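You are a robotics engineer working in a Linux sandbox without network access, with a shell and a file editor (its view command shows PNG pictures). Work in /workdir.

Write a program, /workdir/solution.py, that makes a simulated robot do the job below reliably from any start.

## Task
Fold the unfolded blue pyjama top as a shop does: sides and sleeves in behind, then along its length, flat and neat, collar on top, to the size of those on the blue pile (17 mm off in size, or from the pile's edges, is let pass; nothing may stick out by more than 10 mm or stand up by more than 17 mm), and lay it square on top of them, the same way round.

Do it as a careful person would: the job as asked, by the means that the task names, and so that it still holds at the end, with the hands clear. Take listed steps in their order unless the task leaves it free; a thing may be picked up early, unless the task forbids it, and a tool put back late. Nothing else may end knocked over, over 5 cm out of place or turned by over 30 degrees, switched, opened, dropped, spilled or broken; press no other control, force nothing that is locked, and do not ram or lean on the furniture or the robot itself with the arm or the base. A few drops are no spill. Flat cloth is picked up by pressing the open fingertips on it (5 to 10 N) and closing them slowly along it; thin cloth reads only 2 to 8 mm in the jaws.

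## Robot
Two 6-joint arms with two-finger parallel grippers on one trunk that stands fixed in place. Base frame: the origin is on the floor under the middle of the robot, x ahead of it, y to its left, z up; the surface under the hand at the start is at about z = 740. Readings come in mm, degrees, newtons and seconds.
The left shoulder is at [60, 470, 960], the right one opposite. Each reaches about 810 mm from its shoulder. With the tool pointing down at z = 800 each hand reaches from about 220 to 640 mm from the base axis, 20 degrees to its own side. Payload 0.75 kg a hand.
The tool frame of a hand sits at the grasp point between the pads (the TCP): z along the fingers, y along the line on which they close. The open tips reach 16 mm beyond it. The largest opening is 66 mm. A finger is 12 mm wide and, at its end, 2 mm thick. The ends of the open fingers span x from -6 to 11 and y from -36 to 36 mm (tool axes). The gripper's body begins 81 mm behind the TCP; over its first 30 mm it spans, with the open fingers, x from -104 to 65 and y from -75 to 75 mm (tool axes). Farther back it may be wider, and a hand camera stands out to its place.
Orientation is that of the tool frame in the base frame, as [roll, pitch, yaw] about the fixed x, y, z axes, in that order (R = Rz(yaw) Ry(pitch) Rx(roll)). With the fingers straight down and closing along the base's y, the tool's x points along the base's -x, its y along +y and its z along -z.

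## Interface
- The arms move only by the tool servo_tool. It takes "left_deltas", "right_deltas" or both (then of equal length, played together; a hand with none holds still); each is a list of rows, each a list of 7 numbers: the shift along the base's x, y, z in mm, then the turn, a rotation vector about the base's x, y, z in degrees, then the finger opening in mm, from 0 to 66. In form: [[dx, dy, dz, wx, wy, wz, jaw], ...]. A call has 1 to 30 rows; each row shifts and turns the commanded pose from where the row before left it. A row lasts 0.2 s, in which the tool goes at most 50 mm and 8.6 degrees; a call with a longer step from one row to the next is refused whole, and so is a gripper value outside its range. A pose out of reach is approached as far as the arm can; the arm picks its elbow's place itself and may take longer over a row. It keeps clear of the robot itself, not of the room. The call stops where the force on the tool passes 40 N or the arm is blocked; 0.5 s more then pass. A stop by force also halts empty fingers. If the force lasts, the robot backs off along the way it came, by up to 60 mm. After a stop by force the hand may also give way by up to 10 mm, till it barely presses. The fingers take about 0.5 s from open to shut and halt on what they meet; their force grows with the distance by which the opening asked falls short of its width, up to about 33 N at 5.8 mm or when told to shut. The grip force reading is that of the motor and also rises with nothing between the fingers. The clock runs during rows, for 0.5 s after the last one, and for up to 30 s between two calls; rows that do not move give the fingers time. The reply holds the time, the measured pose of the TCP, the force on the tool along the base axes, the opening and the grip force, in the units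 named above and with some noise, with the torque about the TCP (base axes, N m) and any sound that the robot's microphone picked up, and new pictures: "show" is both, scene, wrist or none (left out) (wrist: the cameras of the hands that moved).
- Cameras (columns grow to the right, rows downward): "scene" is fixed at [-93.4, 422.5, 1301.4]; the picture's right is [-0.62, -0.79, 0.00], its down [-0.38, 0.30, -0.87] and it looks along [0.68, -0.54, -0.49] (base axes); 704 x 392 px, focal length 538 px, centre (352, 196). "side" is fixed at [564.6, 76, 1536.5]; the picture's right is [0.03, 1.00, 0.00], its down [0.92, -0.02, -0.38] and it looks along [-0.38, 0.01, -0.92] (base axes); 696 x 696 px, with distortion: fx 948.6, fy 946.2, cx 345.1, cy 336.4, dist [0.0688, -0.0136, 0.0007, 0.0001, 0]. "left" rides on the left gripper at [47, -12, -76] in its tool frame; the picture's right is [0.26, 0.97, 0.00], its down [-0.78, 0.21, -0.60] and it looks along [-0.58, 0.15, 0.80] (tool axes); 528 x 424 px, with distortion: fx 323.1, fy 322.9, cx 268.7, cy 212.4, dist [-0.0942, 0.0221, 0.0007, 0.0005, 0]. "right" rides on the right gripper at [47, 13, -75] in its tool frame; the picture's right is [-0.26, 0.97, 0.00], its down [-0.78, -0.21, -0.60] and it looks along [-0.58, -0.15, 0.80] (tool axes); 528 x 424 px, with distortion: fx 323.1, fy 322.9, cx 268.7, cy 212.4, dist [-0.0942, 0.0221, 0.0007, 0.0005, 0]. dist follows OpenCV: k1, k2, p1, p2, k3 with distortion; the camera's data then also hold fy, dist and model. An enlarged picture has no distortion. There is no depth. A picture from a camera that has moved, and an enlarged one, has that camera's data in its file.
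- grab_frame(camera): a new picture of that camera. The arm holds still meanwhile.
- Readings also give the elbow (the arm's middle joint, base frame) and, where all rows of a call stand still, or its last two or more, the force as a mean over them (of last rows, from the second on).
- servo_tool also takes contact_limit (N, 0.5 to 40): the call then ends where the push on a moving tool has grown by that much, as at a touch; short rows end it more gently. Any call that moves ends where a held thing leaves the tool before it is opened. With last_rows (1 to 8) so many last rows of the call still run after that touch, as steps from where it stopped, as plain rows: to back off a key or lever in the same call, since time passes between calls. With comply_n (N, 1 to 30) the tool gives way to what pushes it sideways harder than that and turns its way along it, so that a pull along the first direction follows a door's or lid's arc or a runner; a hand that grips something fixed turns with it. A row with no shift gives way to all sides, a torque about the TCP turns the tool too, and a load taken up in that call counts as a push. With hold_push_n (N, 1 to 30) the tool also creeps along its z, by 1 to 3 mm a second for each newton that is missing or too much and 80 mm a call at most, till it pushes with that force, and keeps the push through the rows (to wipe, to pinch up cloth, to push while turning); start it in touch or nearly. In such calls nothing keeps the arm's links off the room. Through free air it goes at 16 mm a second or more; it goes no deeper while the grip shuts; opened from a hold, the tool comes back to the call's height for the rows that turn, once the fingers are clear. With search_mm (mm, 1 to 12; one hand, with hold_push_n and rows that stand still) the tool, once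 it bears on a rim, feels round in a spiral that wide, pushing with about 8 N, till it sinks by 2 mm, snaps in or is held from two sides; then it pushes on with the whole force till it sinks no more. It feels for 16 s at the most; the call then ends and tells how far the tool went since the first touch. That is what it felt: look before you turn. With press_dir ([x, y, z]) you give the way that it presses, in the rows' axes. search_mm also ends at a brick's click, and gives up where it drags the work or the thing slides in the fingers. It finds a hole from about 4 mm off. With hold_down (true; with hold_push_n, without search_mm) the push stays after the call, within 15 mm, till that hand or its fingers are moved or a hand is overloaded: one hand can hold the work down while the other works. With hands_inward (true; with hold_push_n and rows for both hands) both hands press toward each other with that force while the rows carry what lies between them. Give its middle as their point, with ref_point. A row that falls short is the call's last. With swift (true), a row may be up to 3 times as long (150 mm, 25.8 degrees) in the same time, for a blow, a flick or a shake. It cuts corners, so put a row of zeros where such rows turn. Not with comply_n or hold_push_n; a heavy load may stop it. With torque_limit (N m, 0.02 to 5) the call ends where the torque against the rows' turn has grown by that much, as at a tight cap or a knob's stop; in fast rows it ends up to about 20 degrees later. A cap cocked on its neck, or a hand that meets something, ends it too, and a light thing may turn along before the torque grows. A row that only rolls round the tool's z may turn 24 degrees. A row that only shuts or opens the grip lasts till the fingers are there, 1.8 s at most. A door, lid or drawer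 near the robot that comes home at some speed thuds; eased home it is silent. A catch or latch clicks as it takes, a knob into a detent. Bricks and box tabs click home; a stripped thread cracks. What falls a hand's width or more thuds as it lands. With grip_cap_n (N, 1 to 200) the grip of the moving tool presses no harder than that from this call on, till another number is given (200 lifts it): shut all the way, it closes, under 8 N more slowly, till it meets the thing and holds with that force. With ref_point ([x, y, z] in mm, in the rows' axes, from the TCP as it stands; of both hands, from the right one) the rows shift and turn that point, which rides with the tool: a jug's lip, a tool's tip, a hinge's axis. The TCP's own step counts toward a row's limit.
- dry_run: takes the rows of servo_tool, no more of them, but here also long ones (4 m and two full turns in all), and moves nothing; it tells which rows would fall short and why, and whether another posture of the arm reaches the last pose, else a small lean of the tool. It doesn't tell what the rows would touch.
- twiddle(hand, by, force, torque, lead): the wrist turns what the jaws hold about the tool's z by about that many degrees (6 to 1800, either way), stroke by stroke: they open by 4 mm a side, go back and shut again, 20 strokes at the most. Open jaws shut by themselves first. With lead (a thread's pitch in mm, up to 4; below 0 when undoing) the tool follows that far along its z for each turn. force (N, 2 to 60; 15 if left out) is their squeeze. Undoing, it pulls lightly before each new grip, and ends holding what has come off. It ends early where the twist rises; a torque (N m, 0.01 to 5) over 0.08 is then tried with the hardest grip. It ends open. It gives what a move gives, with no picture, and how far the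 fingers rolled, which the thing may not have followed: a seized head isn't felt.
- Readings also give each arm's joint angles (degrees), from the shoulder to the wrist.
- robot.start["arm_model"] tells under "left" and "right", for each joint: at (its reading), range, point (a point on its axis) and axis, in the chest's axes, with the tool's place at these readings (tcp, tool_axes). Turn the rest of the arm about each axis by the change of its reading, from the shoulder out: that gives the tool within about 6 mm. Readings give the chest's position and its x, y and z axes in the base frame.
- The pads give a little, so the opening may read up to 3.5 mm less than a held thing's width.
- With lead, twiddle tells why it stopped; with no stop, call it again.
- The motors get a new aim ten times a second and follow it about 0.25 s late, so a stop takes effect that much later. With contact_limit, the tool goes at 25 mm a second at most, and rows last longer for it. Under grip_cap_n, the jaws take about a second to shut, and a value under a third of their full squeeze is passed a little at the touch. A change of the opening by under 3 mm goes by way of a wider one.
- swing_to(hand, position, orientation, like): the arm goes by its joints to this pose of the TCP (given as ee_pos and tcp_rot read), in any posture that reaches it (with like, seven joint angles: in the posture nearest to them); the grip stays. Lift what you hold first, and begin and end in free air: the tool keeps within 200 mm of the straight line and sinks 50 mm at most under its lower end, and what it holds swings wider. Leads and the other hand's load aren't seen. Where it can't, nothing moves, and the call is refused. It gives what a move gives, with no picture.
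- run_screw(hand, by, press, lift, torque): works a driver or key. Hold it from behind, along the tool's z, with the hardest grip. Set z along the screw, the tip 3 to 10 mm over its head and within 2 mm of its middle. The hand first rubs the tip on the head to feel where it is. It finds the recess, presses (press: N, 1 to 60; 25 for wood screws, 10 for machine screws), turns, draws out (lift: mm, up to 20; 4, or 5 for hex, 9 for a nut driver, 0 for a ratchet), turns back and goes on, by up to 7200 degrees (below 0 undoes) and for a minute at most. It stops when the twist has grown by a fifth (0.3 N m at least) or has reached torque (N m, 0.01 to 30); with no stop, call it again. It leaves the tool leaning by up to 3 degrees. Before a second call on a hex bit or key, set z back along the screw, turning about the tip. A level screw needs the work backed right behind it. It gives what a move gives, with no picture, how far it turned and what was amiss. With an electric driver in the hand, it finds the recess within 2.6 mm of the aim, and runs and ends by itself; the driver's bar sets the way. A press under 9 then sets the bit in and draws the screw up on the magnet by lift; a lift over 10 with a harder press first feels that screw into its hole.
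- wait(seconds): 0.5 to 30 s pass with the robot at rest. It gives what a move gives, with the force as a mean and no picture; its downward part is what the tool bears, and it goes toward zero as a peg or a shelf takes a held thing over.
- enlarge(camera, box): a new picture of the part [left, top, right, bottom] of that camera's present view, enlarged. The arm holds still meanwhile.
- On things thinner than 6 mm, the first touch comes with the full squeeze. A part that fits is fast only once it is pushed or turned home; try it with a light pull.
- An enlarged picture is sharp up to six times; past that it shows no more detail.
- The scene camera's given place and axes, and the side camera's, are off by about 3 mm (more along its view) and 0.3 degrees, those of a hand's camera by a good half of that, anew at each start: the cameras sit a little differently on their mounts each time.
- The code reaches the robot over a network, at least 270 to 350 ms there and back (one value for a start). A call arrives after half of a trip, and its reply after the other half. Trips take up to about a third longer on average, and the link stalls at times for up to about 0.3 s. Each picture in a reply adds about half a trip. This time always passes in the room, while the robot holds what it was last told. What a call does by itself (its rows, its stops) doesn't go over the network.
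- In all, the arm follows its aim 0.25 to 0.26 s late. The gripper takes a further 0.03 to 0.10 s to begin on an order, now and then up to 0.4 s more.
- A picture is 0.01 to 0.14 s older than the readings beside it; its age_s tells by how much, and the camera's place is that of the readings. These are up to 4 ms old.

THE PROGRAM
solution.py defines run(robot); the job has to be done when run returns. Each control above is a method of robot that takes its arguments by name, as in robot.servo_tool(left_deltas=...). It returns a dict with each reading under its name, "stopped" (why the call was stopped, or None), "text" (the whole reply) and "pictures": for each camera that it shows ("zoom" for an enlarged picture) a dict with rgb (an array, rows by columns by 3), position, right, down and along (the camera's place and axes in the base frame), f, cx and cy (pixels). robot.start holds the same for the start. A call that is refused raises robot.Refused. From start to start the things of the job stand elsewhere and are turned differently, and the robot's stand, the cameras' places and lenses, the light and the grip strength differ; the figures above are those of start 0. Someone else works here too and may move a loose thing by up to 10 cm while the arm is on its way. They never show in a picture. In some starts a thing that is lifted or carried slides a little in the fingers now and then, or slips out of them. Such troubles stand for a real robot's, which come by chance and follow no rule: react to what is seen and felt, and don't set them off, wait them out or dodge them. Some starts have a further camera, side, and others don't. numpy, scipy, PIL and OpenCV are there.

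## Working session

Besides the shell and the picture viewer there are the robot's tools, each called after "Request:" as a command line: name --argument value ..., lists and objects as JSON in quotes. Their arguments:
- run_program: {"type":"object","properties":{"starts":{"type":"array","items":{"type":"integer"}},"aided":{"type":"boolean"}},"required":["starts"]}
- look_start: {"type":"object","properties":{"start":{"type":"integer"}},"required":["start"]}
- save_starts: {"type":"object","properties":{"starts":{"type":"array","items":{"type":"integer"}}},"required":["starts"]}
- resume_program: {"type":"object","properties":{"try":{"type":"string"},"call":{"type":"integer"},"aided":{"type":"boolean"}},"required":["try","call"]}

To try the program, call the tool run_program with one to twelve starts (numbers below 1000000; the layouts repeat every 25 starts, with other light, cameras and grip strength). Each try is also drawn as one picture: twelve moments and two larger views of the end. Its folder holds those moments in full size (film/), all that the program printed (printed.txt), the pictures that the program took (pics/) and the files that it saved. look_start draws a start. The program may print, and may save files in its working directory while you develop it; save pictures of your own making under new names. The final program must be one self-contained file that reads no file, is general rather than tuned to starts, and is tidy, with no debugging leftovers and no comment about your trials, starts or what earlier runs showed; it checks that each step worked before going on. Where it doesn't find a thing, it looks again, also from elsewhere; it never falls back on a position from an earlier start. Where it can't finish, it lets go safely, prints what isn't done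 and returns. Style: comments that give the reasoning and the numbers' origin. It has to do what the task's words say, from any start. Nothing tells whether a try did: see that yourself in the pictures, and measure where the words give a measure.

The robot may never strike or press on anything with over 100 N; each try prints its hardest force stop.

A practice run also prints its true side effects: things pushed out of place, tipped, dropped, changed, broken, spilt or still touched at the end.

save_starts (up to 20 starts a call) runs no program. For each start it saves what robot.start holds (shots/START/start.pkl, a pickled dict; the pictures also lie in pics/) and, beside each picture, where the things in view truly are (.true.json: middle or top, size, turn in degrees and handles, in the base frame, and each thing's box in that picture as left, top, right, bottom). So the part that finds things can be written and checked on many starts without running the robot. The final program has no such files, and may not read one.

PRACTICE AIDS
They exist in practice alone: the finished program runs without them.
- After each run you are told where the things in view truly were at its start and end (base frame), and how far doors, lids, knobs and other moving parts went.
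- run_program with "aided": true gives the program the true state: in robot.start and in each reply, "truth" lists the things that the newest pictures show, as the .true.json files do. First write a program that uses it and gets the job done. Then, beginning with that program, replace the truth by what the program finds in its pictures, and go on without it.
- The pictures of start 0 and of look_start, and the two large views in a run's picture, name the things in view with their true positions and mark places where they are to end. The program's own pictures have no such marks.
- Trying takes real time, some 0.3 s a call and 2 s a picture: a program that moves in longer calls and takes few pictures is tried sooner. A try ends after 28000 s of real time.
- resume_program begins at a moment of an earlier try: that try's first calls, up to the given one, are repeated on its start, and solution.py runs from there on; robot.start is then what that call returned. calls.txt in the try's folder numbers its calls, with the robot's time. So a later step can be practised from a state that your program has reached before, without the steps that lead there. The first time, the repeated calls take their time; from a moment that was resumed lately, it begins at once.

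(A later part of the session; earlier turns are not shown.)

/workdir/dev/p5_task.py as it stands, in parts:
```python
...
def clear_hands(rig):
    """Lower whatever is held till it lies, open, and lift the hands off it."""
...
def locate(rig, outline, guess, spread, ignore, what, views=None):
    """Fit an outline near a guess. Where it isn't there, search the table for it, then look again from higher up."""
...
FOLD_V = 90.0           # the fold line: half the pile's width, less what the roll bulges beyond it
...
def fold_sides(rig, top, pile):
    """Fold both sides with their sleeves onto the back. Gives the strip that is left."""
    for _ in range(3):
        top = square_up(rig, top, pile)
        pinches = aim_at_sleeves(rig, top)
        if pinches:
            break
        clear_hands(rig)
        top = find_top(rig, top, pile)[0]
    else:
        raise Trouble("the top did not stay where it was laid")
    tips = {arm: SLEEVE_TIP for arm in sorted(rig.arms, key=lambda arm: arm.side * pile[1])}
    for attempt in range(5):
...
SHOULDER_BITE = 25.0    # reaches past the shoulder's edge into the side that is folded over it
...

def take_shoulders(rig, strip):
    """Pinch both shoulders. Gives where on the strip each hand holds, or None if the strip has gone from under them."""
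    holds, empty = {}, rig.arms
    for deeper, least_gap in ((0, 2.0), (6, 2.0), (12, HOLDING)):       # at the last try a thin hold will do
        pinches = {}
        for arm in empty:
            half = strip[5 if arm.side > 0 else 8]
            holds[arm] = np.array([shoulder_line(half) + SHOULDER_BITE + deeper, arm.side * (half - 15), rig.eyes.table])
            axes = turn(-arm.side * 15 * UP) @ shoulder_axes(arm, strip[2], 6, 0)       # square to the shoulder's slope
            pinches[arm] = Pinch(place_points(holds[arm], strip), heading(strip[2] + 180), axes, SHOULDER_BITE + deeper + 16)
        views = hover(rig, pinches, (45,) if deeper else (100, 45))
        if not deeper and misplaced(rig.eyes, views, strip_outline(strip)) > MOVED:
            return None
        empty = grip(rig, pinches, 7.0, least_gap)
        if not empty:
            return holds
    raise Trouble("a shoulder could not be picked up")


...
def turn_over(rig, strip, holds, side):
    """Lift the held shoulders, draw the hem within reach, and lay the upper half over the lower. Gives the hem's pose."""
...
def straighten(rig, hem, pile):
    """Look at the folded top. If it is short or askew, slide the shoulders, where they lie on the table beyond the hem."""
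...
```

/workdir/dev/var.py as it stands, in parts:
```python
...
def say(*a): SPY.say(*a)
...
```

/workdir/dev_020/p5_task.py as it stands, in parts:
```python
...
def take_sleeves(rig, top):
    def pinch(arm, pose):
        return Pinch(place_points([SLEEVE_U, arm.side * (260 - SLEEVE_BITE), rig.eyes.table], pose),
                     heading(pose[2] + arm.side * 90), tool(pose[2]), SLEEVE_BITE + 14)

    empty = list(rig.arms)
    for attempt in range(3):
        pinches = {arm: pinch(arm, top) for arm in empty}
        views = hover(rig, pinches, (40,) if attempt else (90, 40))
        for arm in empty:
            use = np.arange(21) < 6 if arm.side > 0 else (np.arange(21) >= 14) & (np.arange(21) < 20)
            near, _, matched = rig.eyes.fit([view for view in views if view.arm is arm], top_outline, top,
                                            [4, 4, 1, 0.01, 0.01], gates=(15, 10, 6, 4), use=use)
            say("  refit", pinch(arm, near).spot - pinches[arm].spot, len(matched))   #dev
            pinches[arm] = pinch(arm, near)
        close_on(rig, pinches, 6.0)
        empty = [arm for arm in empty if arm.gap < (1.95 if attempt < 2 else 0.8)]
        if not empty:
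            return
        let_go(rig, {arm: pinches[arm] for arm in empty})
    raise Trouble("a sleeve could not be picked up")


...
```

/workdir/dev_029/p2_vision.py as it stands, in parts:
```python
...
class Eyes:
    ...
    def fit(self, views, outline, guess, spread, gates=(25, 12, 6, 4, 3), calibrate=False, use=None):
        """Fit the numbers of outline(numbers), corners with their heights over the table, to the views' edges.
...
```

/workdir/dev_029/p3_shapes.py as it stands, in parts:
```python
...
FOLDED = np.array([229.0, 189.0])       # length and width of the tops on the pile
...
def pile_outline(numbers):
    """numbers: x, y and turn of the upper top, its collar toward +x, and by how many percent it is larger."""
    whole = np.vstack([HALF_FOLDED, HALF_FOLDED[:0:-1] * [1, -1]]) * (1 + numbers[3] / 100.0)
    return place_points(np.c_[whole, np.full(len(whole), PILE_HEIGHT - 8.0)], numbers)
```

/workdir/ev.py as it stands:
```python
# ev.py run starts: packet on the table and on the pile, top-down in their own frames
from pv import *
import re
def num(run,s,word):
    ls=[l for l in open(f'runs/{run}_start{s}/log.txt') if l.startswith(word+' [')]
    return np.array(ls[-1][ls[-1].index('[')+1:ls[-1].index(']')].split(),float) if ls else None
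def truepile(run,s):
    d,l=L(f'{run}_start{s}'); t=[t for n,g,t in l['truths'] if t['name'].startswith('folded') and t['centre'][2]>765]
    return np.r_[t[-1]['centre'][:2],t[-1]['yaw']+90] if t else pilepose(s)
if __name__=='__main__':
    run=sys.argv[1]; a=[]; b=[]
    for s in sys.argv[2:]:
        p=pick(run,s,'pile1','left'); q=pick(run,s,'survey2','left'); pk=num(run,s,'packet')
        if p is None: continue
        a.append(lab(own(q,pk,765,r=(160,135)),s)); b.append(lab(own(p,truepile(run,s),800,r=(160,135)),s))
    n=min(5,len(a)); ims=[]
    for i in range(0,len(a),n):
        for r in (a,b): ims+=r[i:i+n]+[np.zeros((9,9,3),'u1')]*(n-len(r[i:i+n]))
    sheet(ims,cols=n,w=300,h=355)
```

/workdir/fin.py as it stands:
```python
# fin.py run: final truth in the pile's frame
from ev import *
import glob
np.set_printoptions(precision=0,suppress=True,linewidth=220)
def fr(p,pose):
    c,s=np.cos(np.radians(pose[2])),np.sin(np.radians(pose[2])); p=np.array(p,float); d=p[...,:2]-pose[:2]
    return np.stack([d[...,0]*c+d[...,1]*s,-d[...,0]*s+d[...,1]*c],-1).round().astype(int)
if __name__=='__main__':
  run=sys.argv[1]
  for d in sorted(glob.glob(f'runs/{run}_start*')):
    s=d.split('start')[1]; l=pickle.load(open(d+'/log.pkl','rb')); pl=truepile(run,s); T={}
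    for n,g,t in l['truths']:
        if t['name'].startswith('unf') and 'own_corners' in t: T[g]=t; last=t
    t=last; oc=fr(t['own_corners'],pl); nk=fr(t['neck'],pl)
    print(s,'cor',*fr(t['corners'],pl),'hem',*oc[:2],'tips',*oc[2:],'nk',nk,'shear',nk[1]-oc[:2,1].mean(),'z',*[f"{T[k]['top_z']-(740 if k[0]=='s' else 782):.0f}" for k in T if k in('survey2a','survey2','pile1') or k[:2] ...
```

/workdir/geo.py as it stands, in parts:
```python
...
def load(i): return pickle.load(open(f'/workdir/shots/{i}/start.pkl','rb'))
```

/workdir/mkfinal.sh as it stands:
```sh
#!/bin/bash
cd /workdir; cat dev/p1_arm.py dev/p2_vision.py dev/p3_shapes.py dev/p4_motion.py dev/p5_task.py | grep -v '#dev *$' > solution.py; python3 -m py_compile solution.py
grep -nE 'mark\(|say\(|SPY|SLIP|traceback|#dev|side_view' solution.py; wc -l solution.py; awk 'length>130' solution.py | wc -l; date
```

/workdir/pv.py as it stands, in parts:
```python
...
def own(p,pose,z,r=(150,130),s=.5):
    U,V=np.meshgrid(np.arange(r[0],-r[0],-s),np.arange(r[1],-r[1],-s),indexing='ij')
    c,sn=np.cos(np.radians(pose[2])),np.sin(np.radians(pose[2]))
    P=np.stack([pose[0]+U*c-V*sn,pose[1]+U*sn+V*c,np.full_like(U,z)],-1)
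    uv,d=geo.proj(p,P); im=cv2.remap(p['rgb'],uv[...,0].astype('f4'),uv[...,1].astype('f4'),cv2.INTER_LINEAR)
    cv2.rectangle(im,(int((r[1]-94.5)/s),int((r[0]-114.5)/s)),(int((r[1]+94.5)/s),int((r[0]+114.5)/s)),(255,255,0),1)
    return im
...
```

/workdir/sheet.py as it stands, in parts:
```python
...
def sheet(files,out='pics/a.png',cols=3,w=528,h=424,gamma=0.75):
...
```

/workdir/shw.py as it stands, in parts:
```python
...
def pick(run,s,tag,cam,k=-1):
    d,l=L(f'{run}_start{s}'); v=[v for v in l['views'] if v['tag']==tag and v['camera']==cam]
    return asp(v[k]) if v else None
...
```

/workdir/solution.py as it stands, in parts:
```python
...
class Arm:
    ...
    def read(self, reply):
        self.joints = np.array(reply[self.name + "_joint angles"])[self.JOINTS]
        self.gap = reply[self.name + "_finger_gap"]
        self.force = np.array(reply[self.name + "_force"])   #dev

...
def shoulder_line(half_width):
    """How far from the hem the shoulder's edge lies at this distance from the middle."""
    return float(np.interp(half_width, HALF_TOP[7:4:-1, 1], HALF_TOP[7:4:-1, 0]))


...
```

View /workdir/pics/a.png

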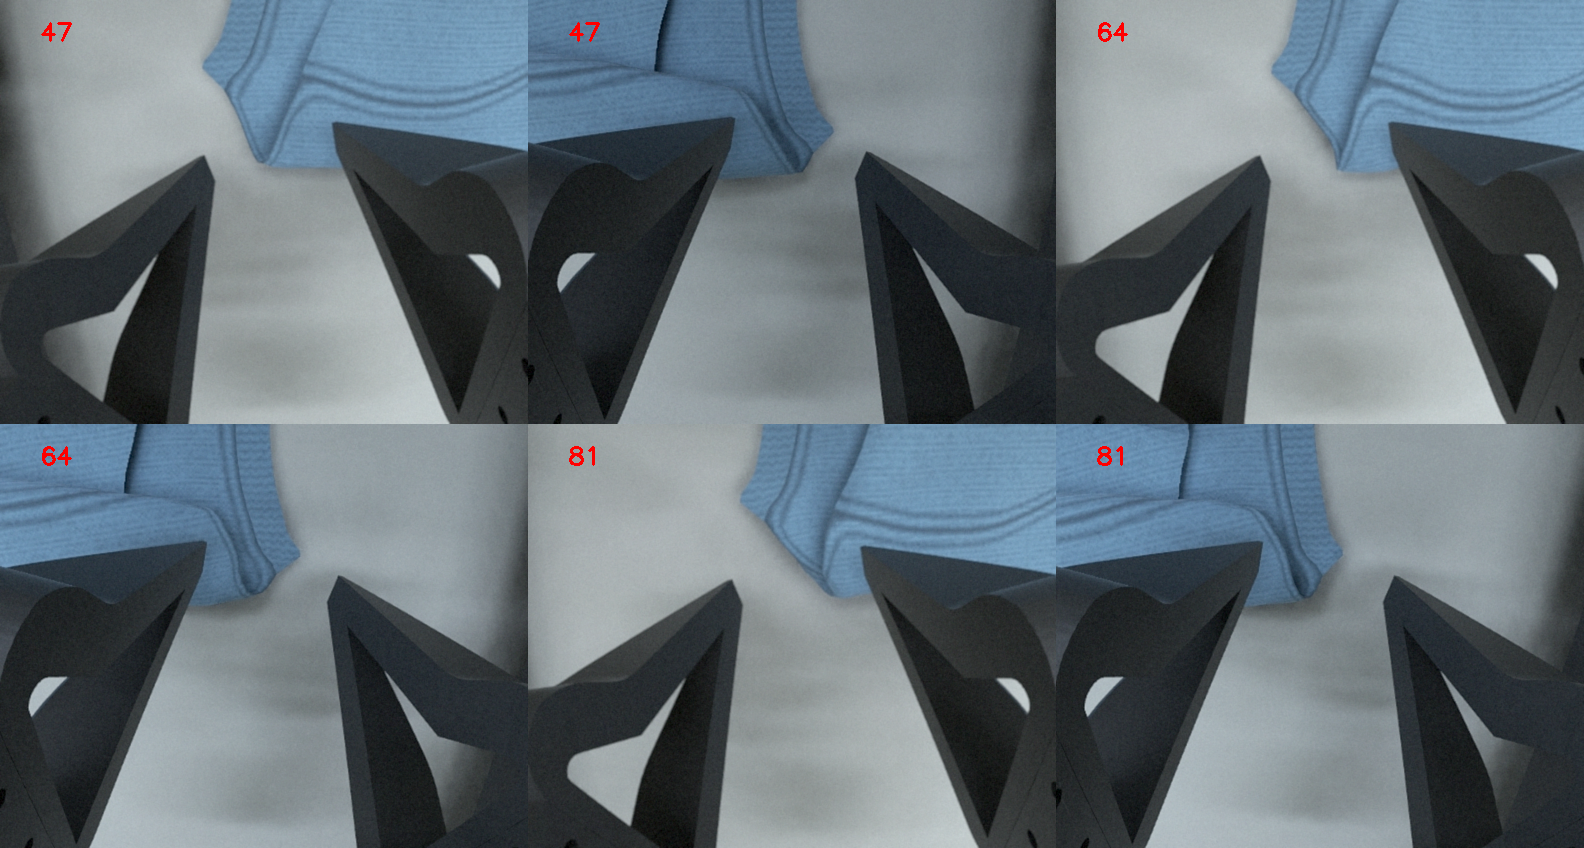

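```bash
cd /workdir && python3 - <<'EOF'
p='dev/p5_task.py'; t=open(p).read()
def rep(a,b):
    global t
    assert t.count(a)==1,(t.count(a),a)
    t=t.replace(a,b)
rep("def take_shoulders(rig, strip):","def take_shoulders(rig, strip, bite):")
rep("shoulder_line(half) + SHOULDER_BITE + deeper,","shoulder_line(half) + bite + deeper,")
rep("axes, SHOULDER_BITE + deeper + 16)","axes, bite + deeper + 16)")
rep('''    for _ in range(3):
        holds = take_shoulders(rig, strip)
''','''    for attempt in range(3):
        holds = take_shoulders(rig, strip, SHOULDER_BITE + 6 * attempt)
''')
open(p,'w').write(t)
v=open('dev/var.py').read()
v=v[:v.index("DO={826")]+"DO={}\n"
open('dev/var.py','w').write(v)
EOF
./mk.sh p5_task var && python3 fake.py 7 | head -3; ./mkfinal.sh; sed -n '/^# -* hands on cloth/,/^# -* folding the sides/p' solution.py | wc -l;  sed -n '/^# -* folding the sides/,$p' solution.py
```

```text
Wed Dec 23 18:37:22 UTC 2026
Not done: laying the top square on the pile (the top does not lie neatly on the pile).
7 [591.0, 470.0] 
   down (29, 'l', (373, 230, 762), (-128, 28, -81)) 
1182 solution.py
0
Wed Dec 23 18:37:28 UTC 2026
221
# ---------------------------------------------------------------- folding the sides in

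SLEEVE_BITE = 26.0      # deep enough for the outer finger to scoop up both layers of the cuff
FOLD_V = 90.0           # the fold line: half the pile's width, less what the roll bulges beyond it
FOLD_DU = -26.0         # the cuff is laid this much nearer the collar, which draws the side in down to the hem


def sleeve_pinch(rig, arm, top, tip):
    spot = place_points([tip[0], arm.side * (tip[1] - SLEEVE_BITE), rig.eyes.table], top)
    # Where the reach demands a lean, it is straight ahead, so that both fingertips meet the table.
    return Pinch(spot, heading(top[2] + arm.side * 90), arm.within_reach(spot, tool(top[2]), top[2]), SLEEVE_BITE + 14)


def aim_at_sleeves(rig, top):
    """Hover over both cuffs. Gives the pinches, or None if the top has gone from under the hands."""
    views = hover(rig, {arm: sleeve_pinch(rig, arm, top, SLEEVE_TIP) for arm in rig.arms}, (90, 40))
    if misplaced(rig.eyes, views, top_outline(top)) > MOVED:
        return None
    pinches, sides = {}, np.arange(21)
    for arm in rig.arms:    # seen from so near, the sleeve's place is free of what is left of the arm's errors
        sleeve = sides < 6 if arm.side > 0 else (sides >= 14) & (sides < 20)
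        near = rig.eyes.fit([view for view in views if view.arm is arm], top_outline, top, [4, 4, 1, 0.01, 0.01],
                            gates=(15, 10, 6, 4), use=sleeve)[0]
        pinches[arm] = sleeve_pinch(rig, arm, near, SLEEVE_TIP)
    return pinches


def fold_side(rig, arm, top, tip):
    """Take the cuff over the fold line on a flat arc, so that it never lifts the body, and lay it down."""
    line = FOLD_V - np.interp(tip[1], [170, 230], [18, 0])      # a narrow flap unrolls a little when it is let go
    radius = tip[1] - SLEEVE_BITE - 2 - line

    def on_arc(share):
        angle = np.pi * share
        along = np.interp(share, [0, 0.2, 0.5, 0.8, 1], [0, 1.5, 5, 5, FOLD_DU]) * (tip[1] - FOLD_V) / (SLEEVE_TIP[1] - FOLD_V)
        height = 8 + 10 * share + 0.6 * radius * np.sin(angle) * (1 - 0.3 * abs(np.cos(angle)))
        point = [tip[0] + along, arm.side * (line + radius * np.cos(angle)), rig.eyes.table + height]
        return place_points(point, top), tool(top[2]), 0.0

    try:
        rig.move({arm: [on_arc(share) for share in np.arange(1, 9) / 10]}, pace=40)
        rig.move({arm: [on_arc(0.9), on_arc(1.0)]}, pace=20, rest=1)
    except Stopped:
        pass    # the next look shows where the sleeve has fallen
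    (point, axes), onward = arm.aim, heading(top[2] - arm.side * 90)
    # The hand goes on by half the opening, so that the finger on the sleeve's side does not push it back.
    rig.move({arm: [(point + 12 * onward, axes, 30.0)]}, pace=6, rest=1, gain=0)
    rig.move({arm: [(point + 14 * onward + 45 * UP, axes, 30.0), lookout(arm, y=220, z=900)]}, pace=40)


def left_out(rig, views, top, side):
    """The farthest point (u, v) of what still lies beyond the fold line on this side; None if it is folded in.

    A sleeve that is out comes first, as folding it draws the whole side in. Then comes the side's lower
    part, as near the hem as the arm can work, and last the stretch by the armpit.
    """
    for first, last, allowed in ((-420.0, -260.0, 50), (-150.0, -110.0, 25), (-330.0, -200.0, 25)):
        us, vs = np.meshgrid(np.arange(first, last, 4.0), np.arange(60.0, 284.0, 4.0), indexing="ij")
        plan = rig.eyes.plan(views, place_points(np.dstack([us, side * vs, np.full_like(us, rig.eyes.table + 6)]), top))
        reach = 58.0 + 4.0 * ((plan > 0.5) & (np.cumsum(plan < -0.5, axis=1) == 0)).sum(axis=1)
        if reach.max() > FOLD_V + allowed:
            return float(us[reach > reach.max() - 6, 0].mean()), float(reach.max())
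    return None


def find_strip(rig, guess, pile, views=None):
    strip = locate(rig, strip_outline, [*guess[:3]] + [FOLD_V + 2] * 6, [10, 10, 3] + [15] * 6, pile_outline(pile),
                   "the top with its sides folded", views)[0]
    return strip


def fold_sides(rig, top, pile):
    """Fold both sides with their sleeves onto the back. Gives the strip that is left."""
    for _ in range(3):
        top = square_up(rig, top, pile)
        pinches = aim_at_sleeves(rig, top)
        if pinches:
            break
        clear_hands(rig)
        top = find_top(rig, top, pile)[0]
    else:
        raise Trouble("the top did not stay where it was laid")
    tips = {arm: SLEEVE_TIP for arm in sorted(rig.arms, key=lambda arm: arm.side * pile[1])}
    for attempt in range(5):
        if attempt:
            pinches = {arm: sleeve_pinch(rig, arm, top, tip) for arm, tip in tips.items()}
            hover(rig, pinches, (90, 40))
        missed = grip(rig, pinches, 6.0, HOLDING)       # the hand that waits its turn holds the top in place
        for arm, tip in tips.items():
            if arm not in missed:
                fold_side(rig, arm, top, tip)
        views = survey(rig)
        tips = {arm: left_out(rig, views, top, arm.side) for arm in tips}
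        # A sleeve that was missed or has slipped is taken again where it now lies. A cuff that seems
        # less than 25 mm out of place is only rucked by the pinch, and is taken just a little deeper.
        tips = {arm: tip if np.linalg.norm(np.subtract(tip, SLEEVE_TIP)) > 25 else np.add(SLEEVE_TIP, [0, -2 - 2 * attempt])
                for arm, tip in tips.items() if tip}
        if not tips:
            return find_strip(rig, top, pile, views)
    raise Trouble("a side could not be folded in")


# ---------------------------------------------------------------- folding along the length

SHOULDER_BITE = 25.0    # reaches past the shoulder's edge into the side that is folded over it
DRAWN_X = 185.0         # the shoulders are drawn back to here, 60 mm above the front edge of the robot's stand
# The shoulders' way from the hem and their height: low enough that the sleeves cannot swing out from
# under the upper half, and high enough that it does not drag the lower half along.
TURN_WAY = [(-265, 108), (-150, 113), (-46, 104)]
OVERLAP = 33.0          # the collar's tips go this far beyond the hem, which gives the upper half the pile's length
LAY_HEIGHT = 38.0       # of the fingertips as they let go: just over both halves
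LAY_SHIFT = -10.0       # away from the pile: carrying shears the upper half toward it by about as much


def shoulder_axes(arm, yaw, pitch, twist):
    """Jaws that close along the strip. The wrists lean apart, or the two hands would meet."""
    return turn(pitch * heading(yaw - 90)) @ tool(yaw + arm.side * (90 - twist), 17, yaw - arm.side * 90)


def take_shoulders(rig, strip, bite):
    """Pinch both shoulders. Gives where on the strip each hand holds, or None if the strip has gone from under them."""
    holds, empty = {}, rig.arms
    for deeper, least_gap in ((0, 2.0), (6, 2.0), (12, HOLDING)):       # at the last try a thin hold will do
        pinches = {}
        for arm in empty:
            half = strip[5 if arm.side > 0 else 8]
            holds[arm] = np.array([shoulder_line(half) + bite + deeper, arm.side * (half - 15), rig.eyes.table])
            axes = turn(-arm.side * 15 * UP) @ shoulder_axes(arm, strip[2], 6, 0)       # square to the shoulder's slope
            pinches[arm] = Pinch(place_points(holds[arm], strip), heading(strip[2] + 180), axes, bite + deeper + 16)
        views = hover(rig, pinches, (45,) if deeper else (100, 45))
        if not deeper and misplaced(rig.eyes, views, strip_outline(strip)) > MOVED:
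            return None
        empty = grip(rig, pinches, 7.0, least_gap)
        if not empty:
            return holds
    raise Trouble("a shoulder could not be picked up")


def find_hem(rig, views, strip):
    """The pose of the hem's end of a strip that has been drawn toward the robot."""
    us = np.arange(-290.0, 20.0, 3.0)
    plan = rig.eyes.plan(views, place_points([[(u, v, rig.eyes.table + FLAT_HEIGHT) for u in us] for v in (-30, 0, 30)], strip))
    end = us[np.cumsum(plan.sum(axis=0)).argmax()]      # most cloth before it and most table after it
    guess = [*place_points([end, 0.3 * (strip[3] - strip[6])], strip), strip[2], *(strip[3:5] + strip[6:8]) / 2]
    hem = rig.eyes.fit(views, lower_outline, guess, [6, 8, 2.0, 3, 3], gates=(25, 20, 12, 8, 5, 4), use=np.arange(6) != 2)[0]
    return hem


def turn_over(rig, strip, holds, side):
    """Lift the held shoulders, draw the hem within reach, and lay the upper half over the lower. Gives the hem's pose."""
    arms, (start, middle, _) = rig.arms, np.mean(list(holds.values()), axis=0)
    span = holds[rig.left][1] - middle

    def at(arm, pose, along, height, pitch, twist, across=0.0, jaw=0.0):
        tip = place_points([along, arm.side * span + across, rig.eyes.table + height], pose)
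        return tip, arm.within_reach(tip, shoulder_axes(arm, pose[2], pitch, twist), pose[2] - arm.side * 90), jaw

    # Back and 160 mm up brings the hem some 200 mm nearer, and leaves the sleeves lying on the slope.
    views = rig.move({arm: [(place_points(holds[arm], strip) + 35 * UP, arm.aim[1], 0.0),
                            at(arm, strip, start - 43, 120, 12, 25, middle),
                            at(arm, strip, DRAWN_X - strip[0], 160, 12, 25, middle)]
                      for arm in arms}, pace=35, show="both", rest=1) + rig.grab("side")
    if min(arm.gap for arm in arms) < HOLDING:
        raise Stopped("a shoulder has slipped")
    hem = find_hem(rig, views, strip)
    lay, end = np.r_[place_points([0, LAY_SHIFT * side], hem), hem[2]], HALF_TOP[:, 0].min() - start + OVERLAP
    # Done briskly, the turn is over before the lower half begins to slide.
    rig.move({arm: [at(arm, lay, *point, pitch, twist) for point, pitch, twist in zip(TURN_WAY, (8, 4, 2), (8, -8, -20))]
              + [at(arm, lay, end - 3, LAY_HEIGHT + 20, 0, -25)] for arm in arms}, pace=140, gain=0.7)
    rig.move({arm: [at(arm, lay, end, LAY_HEIGHT, 0, -25)] for arm in arms}, pace=15, rest=1, gain=0)
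    # The hands go on by half the opening; then the open fingers sweep the pinched edge forward till it falls flat.
    rig.move({arm: [at(arm, lay, end + 14, LAY_HEIGHT, 3, -25, arm.side * 6.3, 30.0)] for arm in arms}, pace=6, rest=1, gain=0)
    rig.move({arm: [at(arm, lay, end + 14 + 42 * share, LAY_HEIGHT - 3, 3 + 10 * share, -25, arm.side * 6.3, 30.0)
                    for share in (0.2, 1.0)] for arm in arms}, pace=10, gain=0)
    # The hands come back before they turn, so that they swing clear of what stands beside the top.
    rig.move({arm: [(arm.aim[0] + step, arm.aim[1], 30.0) for step in ([0, 0, 70], [-170, arm.side * 25, 130])]
              for arm in arms}, pace=30)
    return hem


def find_packet(rig, guess, pile):
    packet, views = locate(rig, packet_outline, [*guess[:3], *FOLDED], [25, 10, 4, 20, 15], pile_outline(pile), "the folded top")
    return packet, views


def straighten(rig, hem, pile):
    """Look at the folded top. If it is short or askew, slide the shoulders, where they lie on the table beyond the hem."""
    packet, views = find_packet(rig, [*place_points([-80, 0], hem), hem[2]], pile)
    collar = rig.eyes.fit(views, collar_outline, [*place_points([packet[3] / 2 - 17, 0], packet), packet[2], FOLD_V],
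                          [15, 15, 6, 5], gates=(25, 15, 10, 7, 5, 4), use=np.arange(11) != 5)[0]
    line = LAY_SHIFT * np.sign(pile[1]) / 2
    beyond, aside = own_points(collar, hem) - [0, line]
    short = FOLDED[0] - packet[3]
    if (abs(aside) < 12 and short < 10) or abs(aside) > 35:     # beyond 35 mm, it is the fit that is off
        return packet
    goal = np.r_[place_points([beyond + np.clip(short, 3, 18), line], hem), collar[2] - np.degrees(aside / FOLDED[0])]
    slide(rig, collar, goal, (-10, 68), spread=4.0, lean=17)
    return find_packet(rig, packet, pile)[0]


def fold_lengthwise(rig, strip, pile):
    """Fold the strip so that the front of its upper half comes on top. Gives the folded top's pose and size."""
    home = strip.copy()
    for attempt in range(3):
        holds = take_shoulders(rig, strip, SHOULDER_BITE + 6 * attempt)
        try:
            if holds:
                hem = turn_over(rig, strip, holds, np.sign(pile[1]))
                return straighten(rig, hem, pile)
        except Stopped:
            pass
        clear_hands(rig)
        if not holds:       # the strip has been moved: it is brought back by its upper half, to a little short of its place
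            strip = find_strip(rig, strip, pile)
            goal = np.r_[min(strip[0], home[0] - 25), home[1:]]
            slide(rig, strip, goal, (-300, 62), lean=17)
            strip = find_strip(rig, goal, pile)
        # Drawn by its hem, a strip that has slipped or is bent lies flat and straight again.
        slide(rig, find_hem(rig, survey(rig), strip), home, (-110, 62), lean=17)
        strip = find_strip(rig, home, pile)
    raise Trouble("the shoulders could not be laid over")


# ---------------------------------------------------------------- onto the pile

CARRY_U = -10.0         # the top hangs straight from here, its collar's end being the lighter one
CARRY_BITE = 41.0       # deep enough for the outer finger to get under the lower half as well
# The hand's way, from where the held spot is to lie on the pile, and its height: high enough to lift the
# trailing side off the table, so that it does not push the pile, then down till the top lies stretched.
CARRY_WAY = [(-133, 125), (-73, 145), (-23, 125), (0, 97), (14, 57)]
NEAREST_X = 263.0       # nearer than this over the pile, the hand would meet its own arm's foot
WRIST_ROOM = 650.0      # to the side of the robot's middle; the wall stands at 700
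# Where the laid top is patted (toward its collar, toward the held side) and with what opening: first
# on the hump that the pinch leaves, then round the rolled sides, where the layers stand highest.
PATS = [(-20, 68, 30), (-20, 68, 66), (50, 68, 30), (55, -68, 30), (-15, -68, 50), (-80, -68, 25), (-80, 68, 25)]


def carry_pose(rig, arm, pose, across, height, lean=22.0):
    """The carrying hand over a top with this pose; across counts toward the side that it holds."""
    return (place_points([CARRY_U, arm.side * across, rig.eyes.table + height], pose),
            tool(pose[2], lean, pose[2] - arm.side * 90), 0.0)


def put_down(rig, arm, pose):
    """Lower the held side to this pose, open so that only the outer finger moves, and draw that out from under it."""
    rig.move({arm: [pose]}, pace=25, rest=1, gain=0)
    tip, axes = arm.aim
    outward = heading(angle_of(-pose[1][:, 2]))
    steeper = turn(10 * np.cross(outward, UP)) @ axes
    # The outer finger of the leaning hand sinks as it opens; 5 mm up keeps it off the pile.
    rig.move({arm: [(tip + 18 * outward + 5 * UP, axes, 50.0)]}, pace=10, rest=2, gain=0)
    rig.move({arm: [(tip + 38 * outward + 25 * UP, steeper, 50.0), (tip + 45 * outward + 80 * UP, steeper, 50.0)]}, pace=15)


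def take_packet(rig, arm, packet, bite):
    """Pinch the folded top's side through both halves and lift that side.

    Gives how far from the top's middle line the hand holds it, or None if that failed and the hand is free.
    """
    pose = np.r_[place_points([(FOLDED[0] - packet[3]) / 2, 0], packet), packet[2]]     # the fold is what gets lined up
    across = packet[4] / 2 - bite
    # Leaning in, and more so as it shuts, the outer finger slides under the lower half like a spatula.
    spot, axes, _ = carry_pose(rig, arm, pose, across, 0, lean=16)
    pinch = {arm: Pinch(spot, heading(pose[2] + arm.side * 90), axes, min(bite + 18.5, WIDE_OPEN), more_lean=16)}
    views = hover(rig, pinch, (110, 55))
    if misplaced(rig.eyes, views, packet_outline(packet)) > 2 * MOVED or grip(rig, pinch, 8.0, 5.0, steps=6):
        return None
    views = rig.move({arm: [carry_pose(rig, arm, pose, across - 4, 30, lean=30), carry_pose(rig, arm, pose, across - 26, 80)]},
                     pace=30, rest=1, show="wrist")
    # The jaws cannot tell if the lower half was missed, but then there is still cloth on the table below them.
    us, vs = np.meshgrid(np.arange(8.0, 19.0, 2.0), np.arange(0.0, 15.0, 2.0))
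    below = place_points(np.dstack([CARRY_U + us, arm.side * (across + vs), np.full_like(us, rig.eyes.table + 8)]), pose)
    if arm.gap > 3.8 and (rig.eyes.plan(views, below) > 0.5).mean() < 0.5:
        return across - 1.5 * (arm.gap - 8.0)       # the layers are 8 mm thick; any more is cloth that was gathered
    put_down(rig, arm, carry_pose(rig, arm, pose, across + 8, 22, lean=32))
    return None


def lay_on_pile(rig, arm, pile, held):
    """Draw the held top up over the pile's side and lay it down. False if it had to be left on the table."""
    beside = carry_pose(rig, arm, pile, -165, 75)
    beside[0][0] = max(beside[0][0], 305)       # the fold stays clear of the table's near edge
    views = rig.move({arm: [beside]}, pace=40, gain=0.8, show="wrist")
    if misplaced(rig.eyes, views, pile_outline(pile)) > MOVED or arm.gap < 3.8:
        put_down(rig, arm, (beside[0] - 53 * UP, beside[1], 0.0))
        return False
    # The more the hand leans as it lets go, the flatter the pinched side falls.
    room = (WRIST_ROOM - abs(pile[1]) - held - CARRY_WAY[-1][0]) / arm.HAND
    lean = float(np.clip(np.degrees(np.arcsin(np.clip(room, 0.0, 1.0))), 20, 36))
    way = [carry_pose(rig, arm, pile, held + across, height, 22 + (lean - 22) * share)
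           for (across, height), share in zip(CARRY_WAY, (0, 0, 0.3, 0.7, 1))]
    rig.move({arm: way[:1]}, pace=40, gain=0.8)
    rig.move({arm: way[1:-1]}, pace=25, gain=0)
    put_down(rig, arm, way[-1])
    return True


def pat_flat(rig, arm, pile):
    """Press the laid top flat. The pile slides easily, so the fingers go only straight down and up."""
    for along, across, jaw in PATS:
        spot = place_points([along, arm.side * across, rig.eyes.table + PILE_HEIGHT], pile)
        spot += max(0.0, NEAREST_X - spot[0]) * heading(pile[2])
        above, down = ((spot + height * UP, tool(pile[2] + arm.side * 90), jaw) for height in (62, 9))
        rig.move({arm: [above]}, rest=1)
        try:
            rig.move({arm: [down, down, above]}, pace=15, gain=0)
        except Stopped:
            rig.move({arm: [above]})


def stack(rig, packet, pile):
    """Take the folded top to the pile and lay it on top. Gives the hand that did it, and the pile's pose."""
    arm, other = (rig.left, rig.right) if pile[1] > 0 else (rig.right, rig.left)
    for attempt in range(4):
        rig.move({other: [lookout(other, 280, 300, 1000)]})
        pile = find_pile(rig, packet_outline(packet), pile)
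        try:
            held = take_packet(rig, arm, packet, CARRY_BITE + 2 * attempt)
            if held and lay_on_pile(rig, arm, pile, held):
                pat_flat(rig, arm, pile)
                return arm, pile
        except Stopped:
            pass
        clear_hands(rig)
        packet = find_packet(rig, packet, pile)[0]
    raise Trouble("the folded top could not be carried to the pile")


def inspect(rig, arm, pile):
    """Look down on the pile, with the hands clear, and measure the top that now lies on it."""
    views = look_down_on(rig, arm, pile)
    laid, matched = rig.eyes.fit(views, lambda numbers: packet_outline(numbers, PILE_HEIGHT), [*pile[:3], *FOLDED],
                                 [20, 20, 5, 15, 15], gates=(30, 20, 12, 8, 5))
    outline = packet_outline(laid, PILE_HEIGHT)
    if coverage(outline, matched) < 0.55 or misplaced(rig.eyes, views, outline) > MOVED / 2:
        raise Trouble("the top does not lie neatly on the pile")
    corners = own_points(outline, pile)
    edges = np.abs(np.r_[corners.max(axis=0), -corners.min(axis=0)] - np.tile(FOLDED, 2) / 2).max()
    report = f"it measures {laid[3]:.0f} by {laid[4]:.0f} mm, its edges within {edges:.0f} mm of the pile's"
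    if max(edges, *np.abs(laid[3:] - FOLDED)) > 17:     # what the task lets pass
        raise Trouble(report)
    return report


def run(robot):
    rig = Rig(robot)
    undone = ["folding the sides in", "folding along the length", "laying the top square on the pile"]
    try:
        top = calibrate(rig)
        pile = find_pile(rig, top_outline(top))
        strip = fold_sides(rig, top, pile)
        undone.pop(0)
        packet = fold_lengthwise(rig, strip, pile)
        undone.pop(0)
        print(f"The folded top lies on the pile: {inspect(rig, *stack(rig, packet, pile))}.")
    except (Trouble, robot.Refused) as trouble:
        print(f"Not done: {'; '.join(undone)} ({trouble}).")
        for _ in range(2):      # after a stop the robot backs off, so a second try goes through
            try:
                clear_hands(rig)
                break
            except (Stopped, robot.Refused):
                continue
```

```bash
cd /workdir && python3 - <<'EOF'
p='dev/p5_task.py'; t=open(p).read()
def rep(a,b):
    global t
    assert t.count(a)==1,(t.count(a),a)
    t=t.replace(a,b)
rep('''    strip = locate(rig, strip_outline, [*guess[:3]] + [FOLD_V + 2] * 6, [10, 10, 3] + [15] * 6, pile_outline(pile),
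                   "the top with its sides folded", views)[0]
    say("strip", strip)   #dev
    return strip
''','''    return locate(rig, strip_outline, [*guess[:3]] + [FOLD_V + 2] * 6, [10, 10, 3] + [15] * 6, pile_outline(pile),
                  "the top with its sides folded", views)[0]
''')
rep('''    hem = rig.eyes.fit(views, lower_outline, guess, [6, 8, 2.0, 3, 3], gates=(25, 20, 12, 8, 5, 4), use=np.arange(6) != 2)[0]
    say("hem", hem, np.array(guess), end)   #dev
    return hem
''','''    return rig.eyes.fit(views, lower_outline, guess, [6, 8, 2.0, 3, 3], gates=(25, 20, 12, 8, 5, 4), use=np.arange(6) != 2)[0]
''')
rep('''    packet, views = locate(rig, packet_outline, [*guess[:3], *FOLDED], [25, 10, 4, 20, 15], pile_outline(pile), "the folded top")
    say("packet", packet)   #dev
    return packet, views
''','''    return locate(rig, packet_outline, [*guess[:3], *FOLDED], [25, 10, 4, 20, 15], pile_outline(pile), "the folded top")
''')
rep('''        try:
            if holds:
                hem = turn_over(rig, strip, holds, np.sign(pile[1]))
                return straighten(rig, hem, pile)
        except Stopped:
            pass
        clear_hands(rig)
''','''        try:
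            hem = turn_over(rig, strip, holds, np.sign(pile[1])) if holds else None
        except Stopped:
            hem = None
        if hem is not None:
            return straighten(rig, hem, pile)
        clear_hands(rig)
''')
open(p,'w').write(t)
v=open('dev/var.py').read()
v+='''def logged(name,word):
    f=globals()[name]
    def g(*a,**k):
        r=f(*a,**k); say(word,r[0] if isinstance(r,tuple) else r); return r
    globals()[name]=g
logged('find_strip','strip'); logged('find_hem','hem'); logged('find_packet','packet')
'''
open('dev/var.py','w').write(v)
EOF
./mk.sh p5_task var && python3 fake.py 7 | head -1; python3 - <<'EOF'
from ev import *
ims=[]
for run,ss in (('030',(775,777,780,783,785,788,790,794,799)),('031',(803,810,815))):
  for s in ss: ims.append(lab(own(pick(run,s,'pile3','left'),num(run,s,'pile')[:3],797,r=(150,130)),s))
sheet(ims,cols=4,w=380,h=438)
EOF
```

```text
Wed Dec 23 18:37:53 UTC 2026
Not done: laying the top square on the pile (the top does not lie neatly on the pile).
```

View /workdir/pics/a.png

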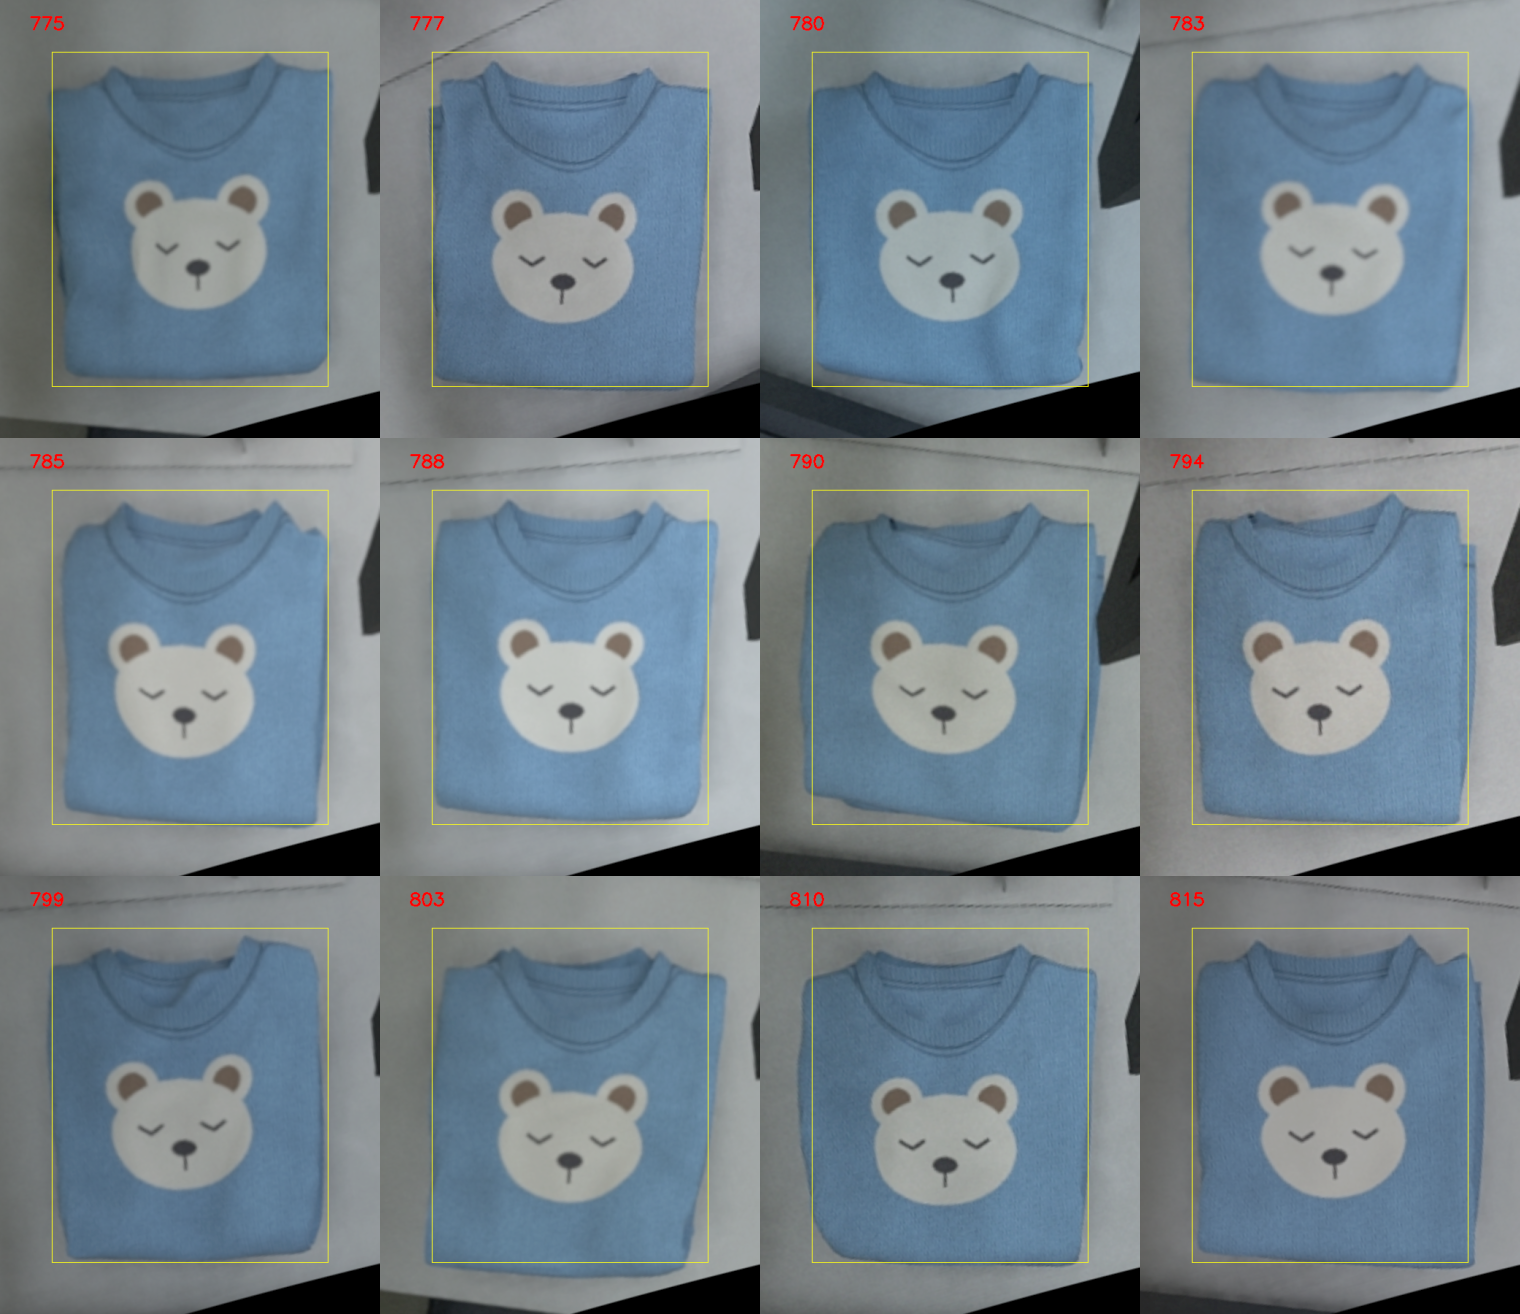

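```bash
cd /workdir && cat t_shear.py; python3 t_shear.py 028 030 031 2>&1 | cut -c1-170
```

```text
from fin import *
import re
for run in sys.argv[1:]:
  for d in sorted(glob.glob(f'runs/{run}_start*')):
    s=d.split('start')[1]; l=pickle.load(open(d+'/log.pkl','rb')); pl=truepile(run,s); T={}
    for n,g,t in l['truths']:
        if t['name'].startswith('unf') and 'own_corners' in t: T[g]=t
    pk=num(run,s,'packet'); out=[]
    gap=re.findall(r'gap=([\d.]+)',[x for x in open(d+'/log.txt') if ' bring ' in x][-1])[0]
    for g,pose in (('survey2',pk),('hang',pk),('bring',pl),('pile1',pl),('pile3',pl)):
        t=T[g]; h=np.array(t['own_corners'])[:2]; nk=np.array(t['neck'])
        out.append(f"{g[:5]} w{np.linalg.norm(h[0]-h[1]):.0f} L{fr(h[0],pose)[1]} R{fr(h[1],pose)[1]} n{fr(nk,pose)[1]} z{h[0,2]-740:.0f},{h[1,2]-740:.0f}")
    print(s,gap,' | '.join(out))
725 6.5 surve w160 L75 R-85 n-15 z6,5 | hang w156 L59 R-90 n-14 z46,5 | bring w155 L-130 R-278 n-198 z46,5 | pile1 w155 L73 R-82 n5 z43,47 | pile3 w153 L70 R-82 n4 z43,47
726 4.9 surve w154 L71 R-82 n-19 z6,13 | hang w148 L53 R-91 n-21 z47,13 | bring w149 L-146 R-293 n-222 z38,13 | pile1 w141 L57 R-81 n-2 z44,52 | pile3 w140 L57 R-81 n-1 z
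727 6.1 surve w160 L75 R-85 n-7 z5,6 | hang w155 L63 R-87 n-1 z44,6 | bring w151 L-99 R-231 n-144 z39,6 | pile1 w158 L70 R-88 n11 z47,47 | pile3 w157 L69 R-88 n12 z48,47
729 6.1 surve w157 L81 R-76 n-10 z8,6 | hang w149 L65 R-67 n5 z69,6 | bring w148 L-129 R-264 n-192 z62,6 | pile1 w158 L82 R-76 n3 z47,47 | pile3 w156 L81 R-75 n4 z47,47
730 6.4 surve w159 L88 R-71 n-2 z7,6 | hang w151 L73 R-71 n4 z42,6 | bring w152 L-138 R-287 n-212 z33,6 | pile1 w151 L65 R-85 n-4 z46,47 | pile3 w148 L63 R-85 n-2 z43,47
731 6.5 surve w155 L88 R-66 n9 z9,6 | hang w148 L65 R-67 n7 z70,5 | bring w146 L-128 R-258 n-181 z62,5 | pile1 w155 L81 R-75 n11 z47,46 | pile3 w153 L79 R-75 n12 z47,46
734 6.7 surve w160 L80 R-80 n-7 z7,6 | hang w154 L59 R-79 n-3 z71,6 | bring w153 L-130 R-271 n-196 z63,6 | pile1 w162 L92 R-69 n11 z46,48 | pile3 w160 L91 R-69 n10 z47,48
735 8.7 surve w159 L78 R-81 n-9 z6,5 | hang w150 L61 R-81 n-8 z42,5 | bring w147 L-128 R-267 n-194 z38,5 | pile1 w155 L78 R-77 n-7 z43,47 | pile3 w156 L79 R-77 n-6 z44,47
737 8.4 surve w156 L68 R-88 n-17 z6,5 | hang w149 L54 R-88 n-12 z46,5 | bring w144 L-119 R-252 n-172 z37,5 | pile1 w147 L73 R-74 n6 z44,47 | pile3 w147 L73 R-74 n5 z45,47
740 6.2 surve w157 L76 R-81 n-9 z6,6 | hang w151 L64 R-80 n-3 z50,5 | bring w152 L-127 R-269 n-189 z55,5 | pile1 w150 L58 R-92 n1 z43,46 | pile3 w150 L58 R-92 n1 z43,46
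741 7.5 surve w159 L78 R-81 n-5 z6,5 | hang w155 L69 R-82 n-2 z35,5 | bring w150 L-106 R-245 n-163 z35,5 | pile1 w135 L54 R-81 n4 z43,47 | pile3 w130 L50 R-79 n5 z45,47
747 5.5 surve w151 L73 R-78 n-12 z6,11 | hang w146 L60 R-80 n-7 z42,11 | bring w146 L-130 R-270 n-195 z34,11 | pile1 w149 L67 R-82 n7 z43,50 | pile3 w144 L62 R-82 n6 z44,
775 7.8 surve w147 L-239 R-384 n-325 z6,9 | hang w137 L52 R-72 n-2 z53,7 | bring w138 L-138 R-266 n-196 z41,8 | pile1 w143 L70 R-73 n-6 z47,47 | pile3 w143 L70 R-73 n-7 z
Traceback (most recent call last):
  File "/workdir/t_shear.py", line 9, in <module>
    gap=re.findall(r'gap=([\d.]+)',[x for x in open(d+'/log.txt') if ' bring ' in x][-1])[0]
                                   ~~~~~~~~~~~~~~~~~~~~~~~~~~~~~~~~~~~~~~~~~~~~~~~~~^^^^
IndexError: list index out of range
```

```bash
cd /workdir && cat > t_sh2.py <<'EOF'
from fin import *
import re
np.set_printoptions(precision=1,suppress=True,linewidth=220)
skip={'753','756','758','776','779','801','804','808','805','806','757'}
for run in sys.argv[1:]:
  rows=[]
  for d in sorted(glob.glob(f'runs/{run}_start*')):
    s=d.split('start')[1]
    if s in skip: continue
    l=pickle.load(open(d+'/log.pkl','rb')); T={}
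    for n,g,t in l['truths']:
        if t['name'].startswith('unf') and 'own_corners' in t: T[g]=t
    if 'pile3' not in T: continue
    pk=num(run,s,'packet'); pl=truepile(run,s); placed=num(run,s,'placed')
    gap=float(re.findall(r'gap=([\d.]+)',[x for x in open(d+'/log.txt') if ' bring ' in x][-1])[0])
    r=[gap]
    for g,pose in (('survey2',pk),('pile3',pl+[0,0,placed[2]])):
        t=T[g]; h=fr(np.array(t['own_corners'])[:2],pose); nk=fr(t['neck'],pose)
        r+=[h[0,1]-nk[1],nk[1]-h[1,1]]
    rows.append(r+[placed[2],placed[1],placed[0],placed[3],placed[4]])
  R=np.array(rows); print(run,len(R),'gap Lt Rt L R rot v u len wid\n  mean',R.mean(0),'\n  sd  ',R.std(0),'\n  R',np.sort(R[:,4]).astype(int),'L',np.sort(R[:,3]).astype(int))
EOF
python3 t_sh2.py 026 028 029 030 031
```

```text
026 12 gap Lt Rt L R rot v u len wid
  mean [  8.3  86.   67.9  78.3  73.6  -0.6   1.3  -1.6 223.  189.6] 
  sd   [1.5 4.3 4.3 9.5 5.6 2.5 5.  3.2 1.6 4.1] 
  R [67 67 67 70 72 72 72 75 76 79 81 85] L [57 68 68 72 81 81 82 82 85 86 88 90]
028 12 gap Lt Rt L R rot v u len wid
  mean [  6.6  86.2  70.9  64.8  84.2  -0.2   1.8  -1.7 221.9 190.9] 
  sd   [ 1.1  3.6  4.2 10.9  7.   1.7  3.3  2.8  2.6  5.6] 
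  R [ 73  78  79  79  80  84  85  86  87  87  93 100] L [44 56 56 57 58 65 67 67 68 77 81 82]
029 8 gap Lt Rt L R rot v u len wid
  mean [  7.8  89.6  63.8  78.1  69.1  -0.6  -0.6  -3.5 223.3 185. ] 
  sd   [0.9 2.8 7.3 4.7 7.1 3.4 2.1 4.1 2.4 3.5] 
  R [59 61 64 68 69 76 77 79] L [69 75 76 76 81 82 82 84]
030 10 gap Lt Rt L R rot v u len wid
  mean [  7.   85.3  64.   65.4  75.2  -1.6  -1.4  -2.3 221.2 184.5] 
  sd   [ 1.3  6.6  5.4 11.   8.7  1.9  1.8  2.3  2.4  7.2] 
  R [65 66 66 69 73 76 78 82 85 92] L [47 50 58 60 65 68 72 76 77 81]
031 3 gap Lt Rt L R rot v u len wid
  mean [  6.8  89.3  64.7  70.7  76.   -1.8  -2.1  -5.5 224.7 193.1] 
  sd   [0.7 0.5 4.2 3.3 5.  1.2 4.  3.  2.5 3.3] 
  R [69 79 80] L [67 70 75]
```

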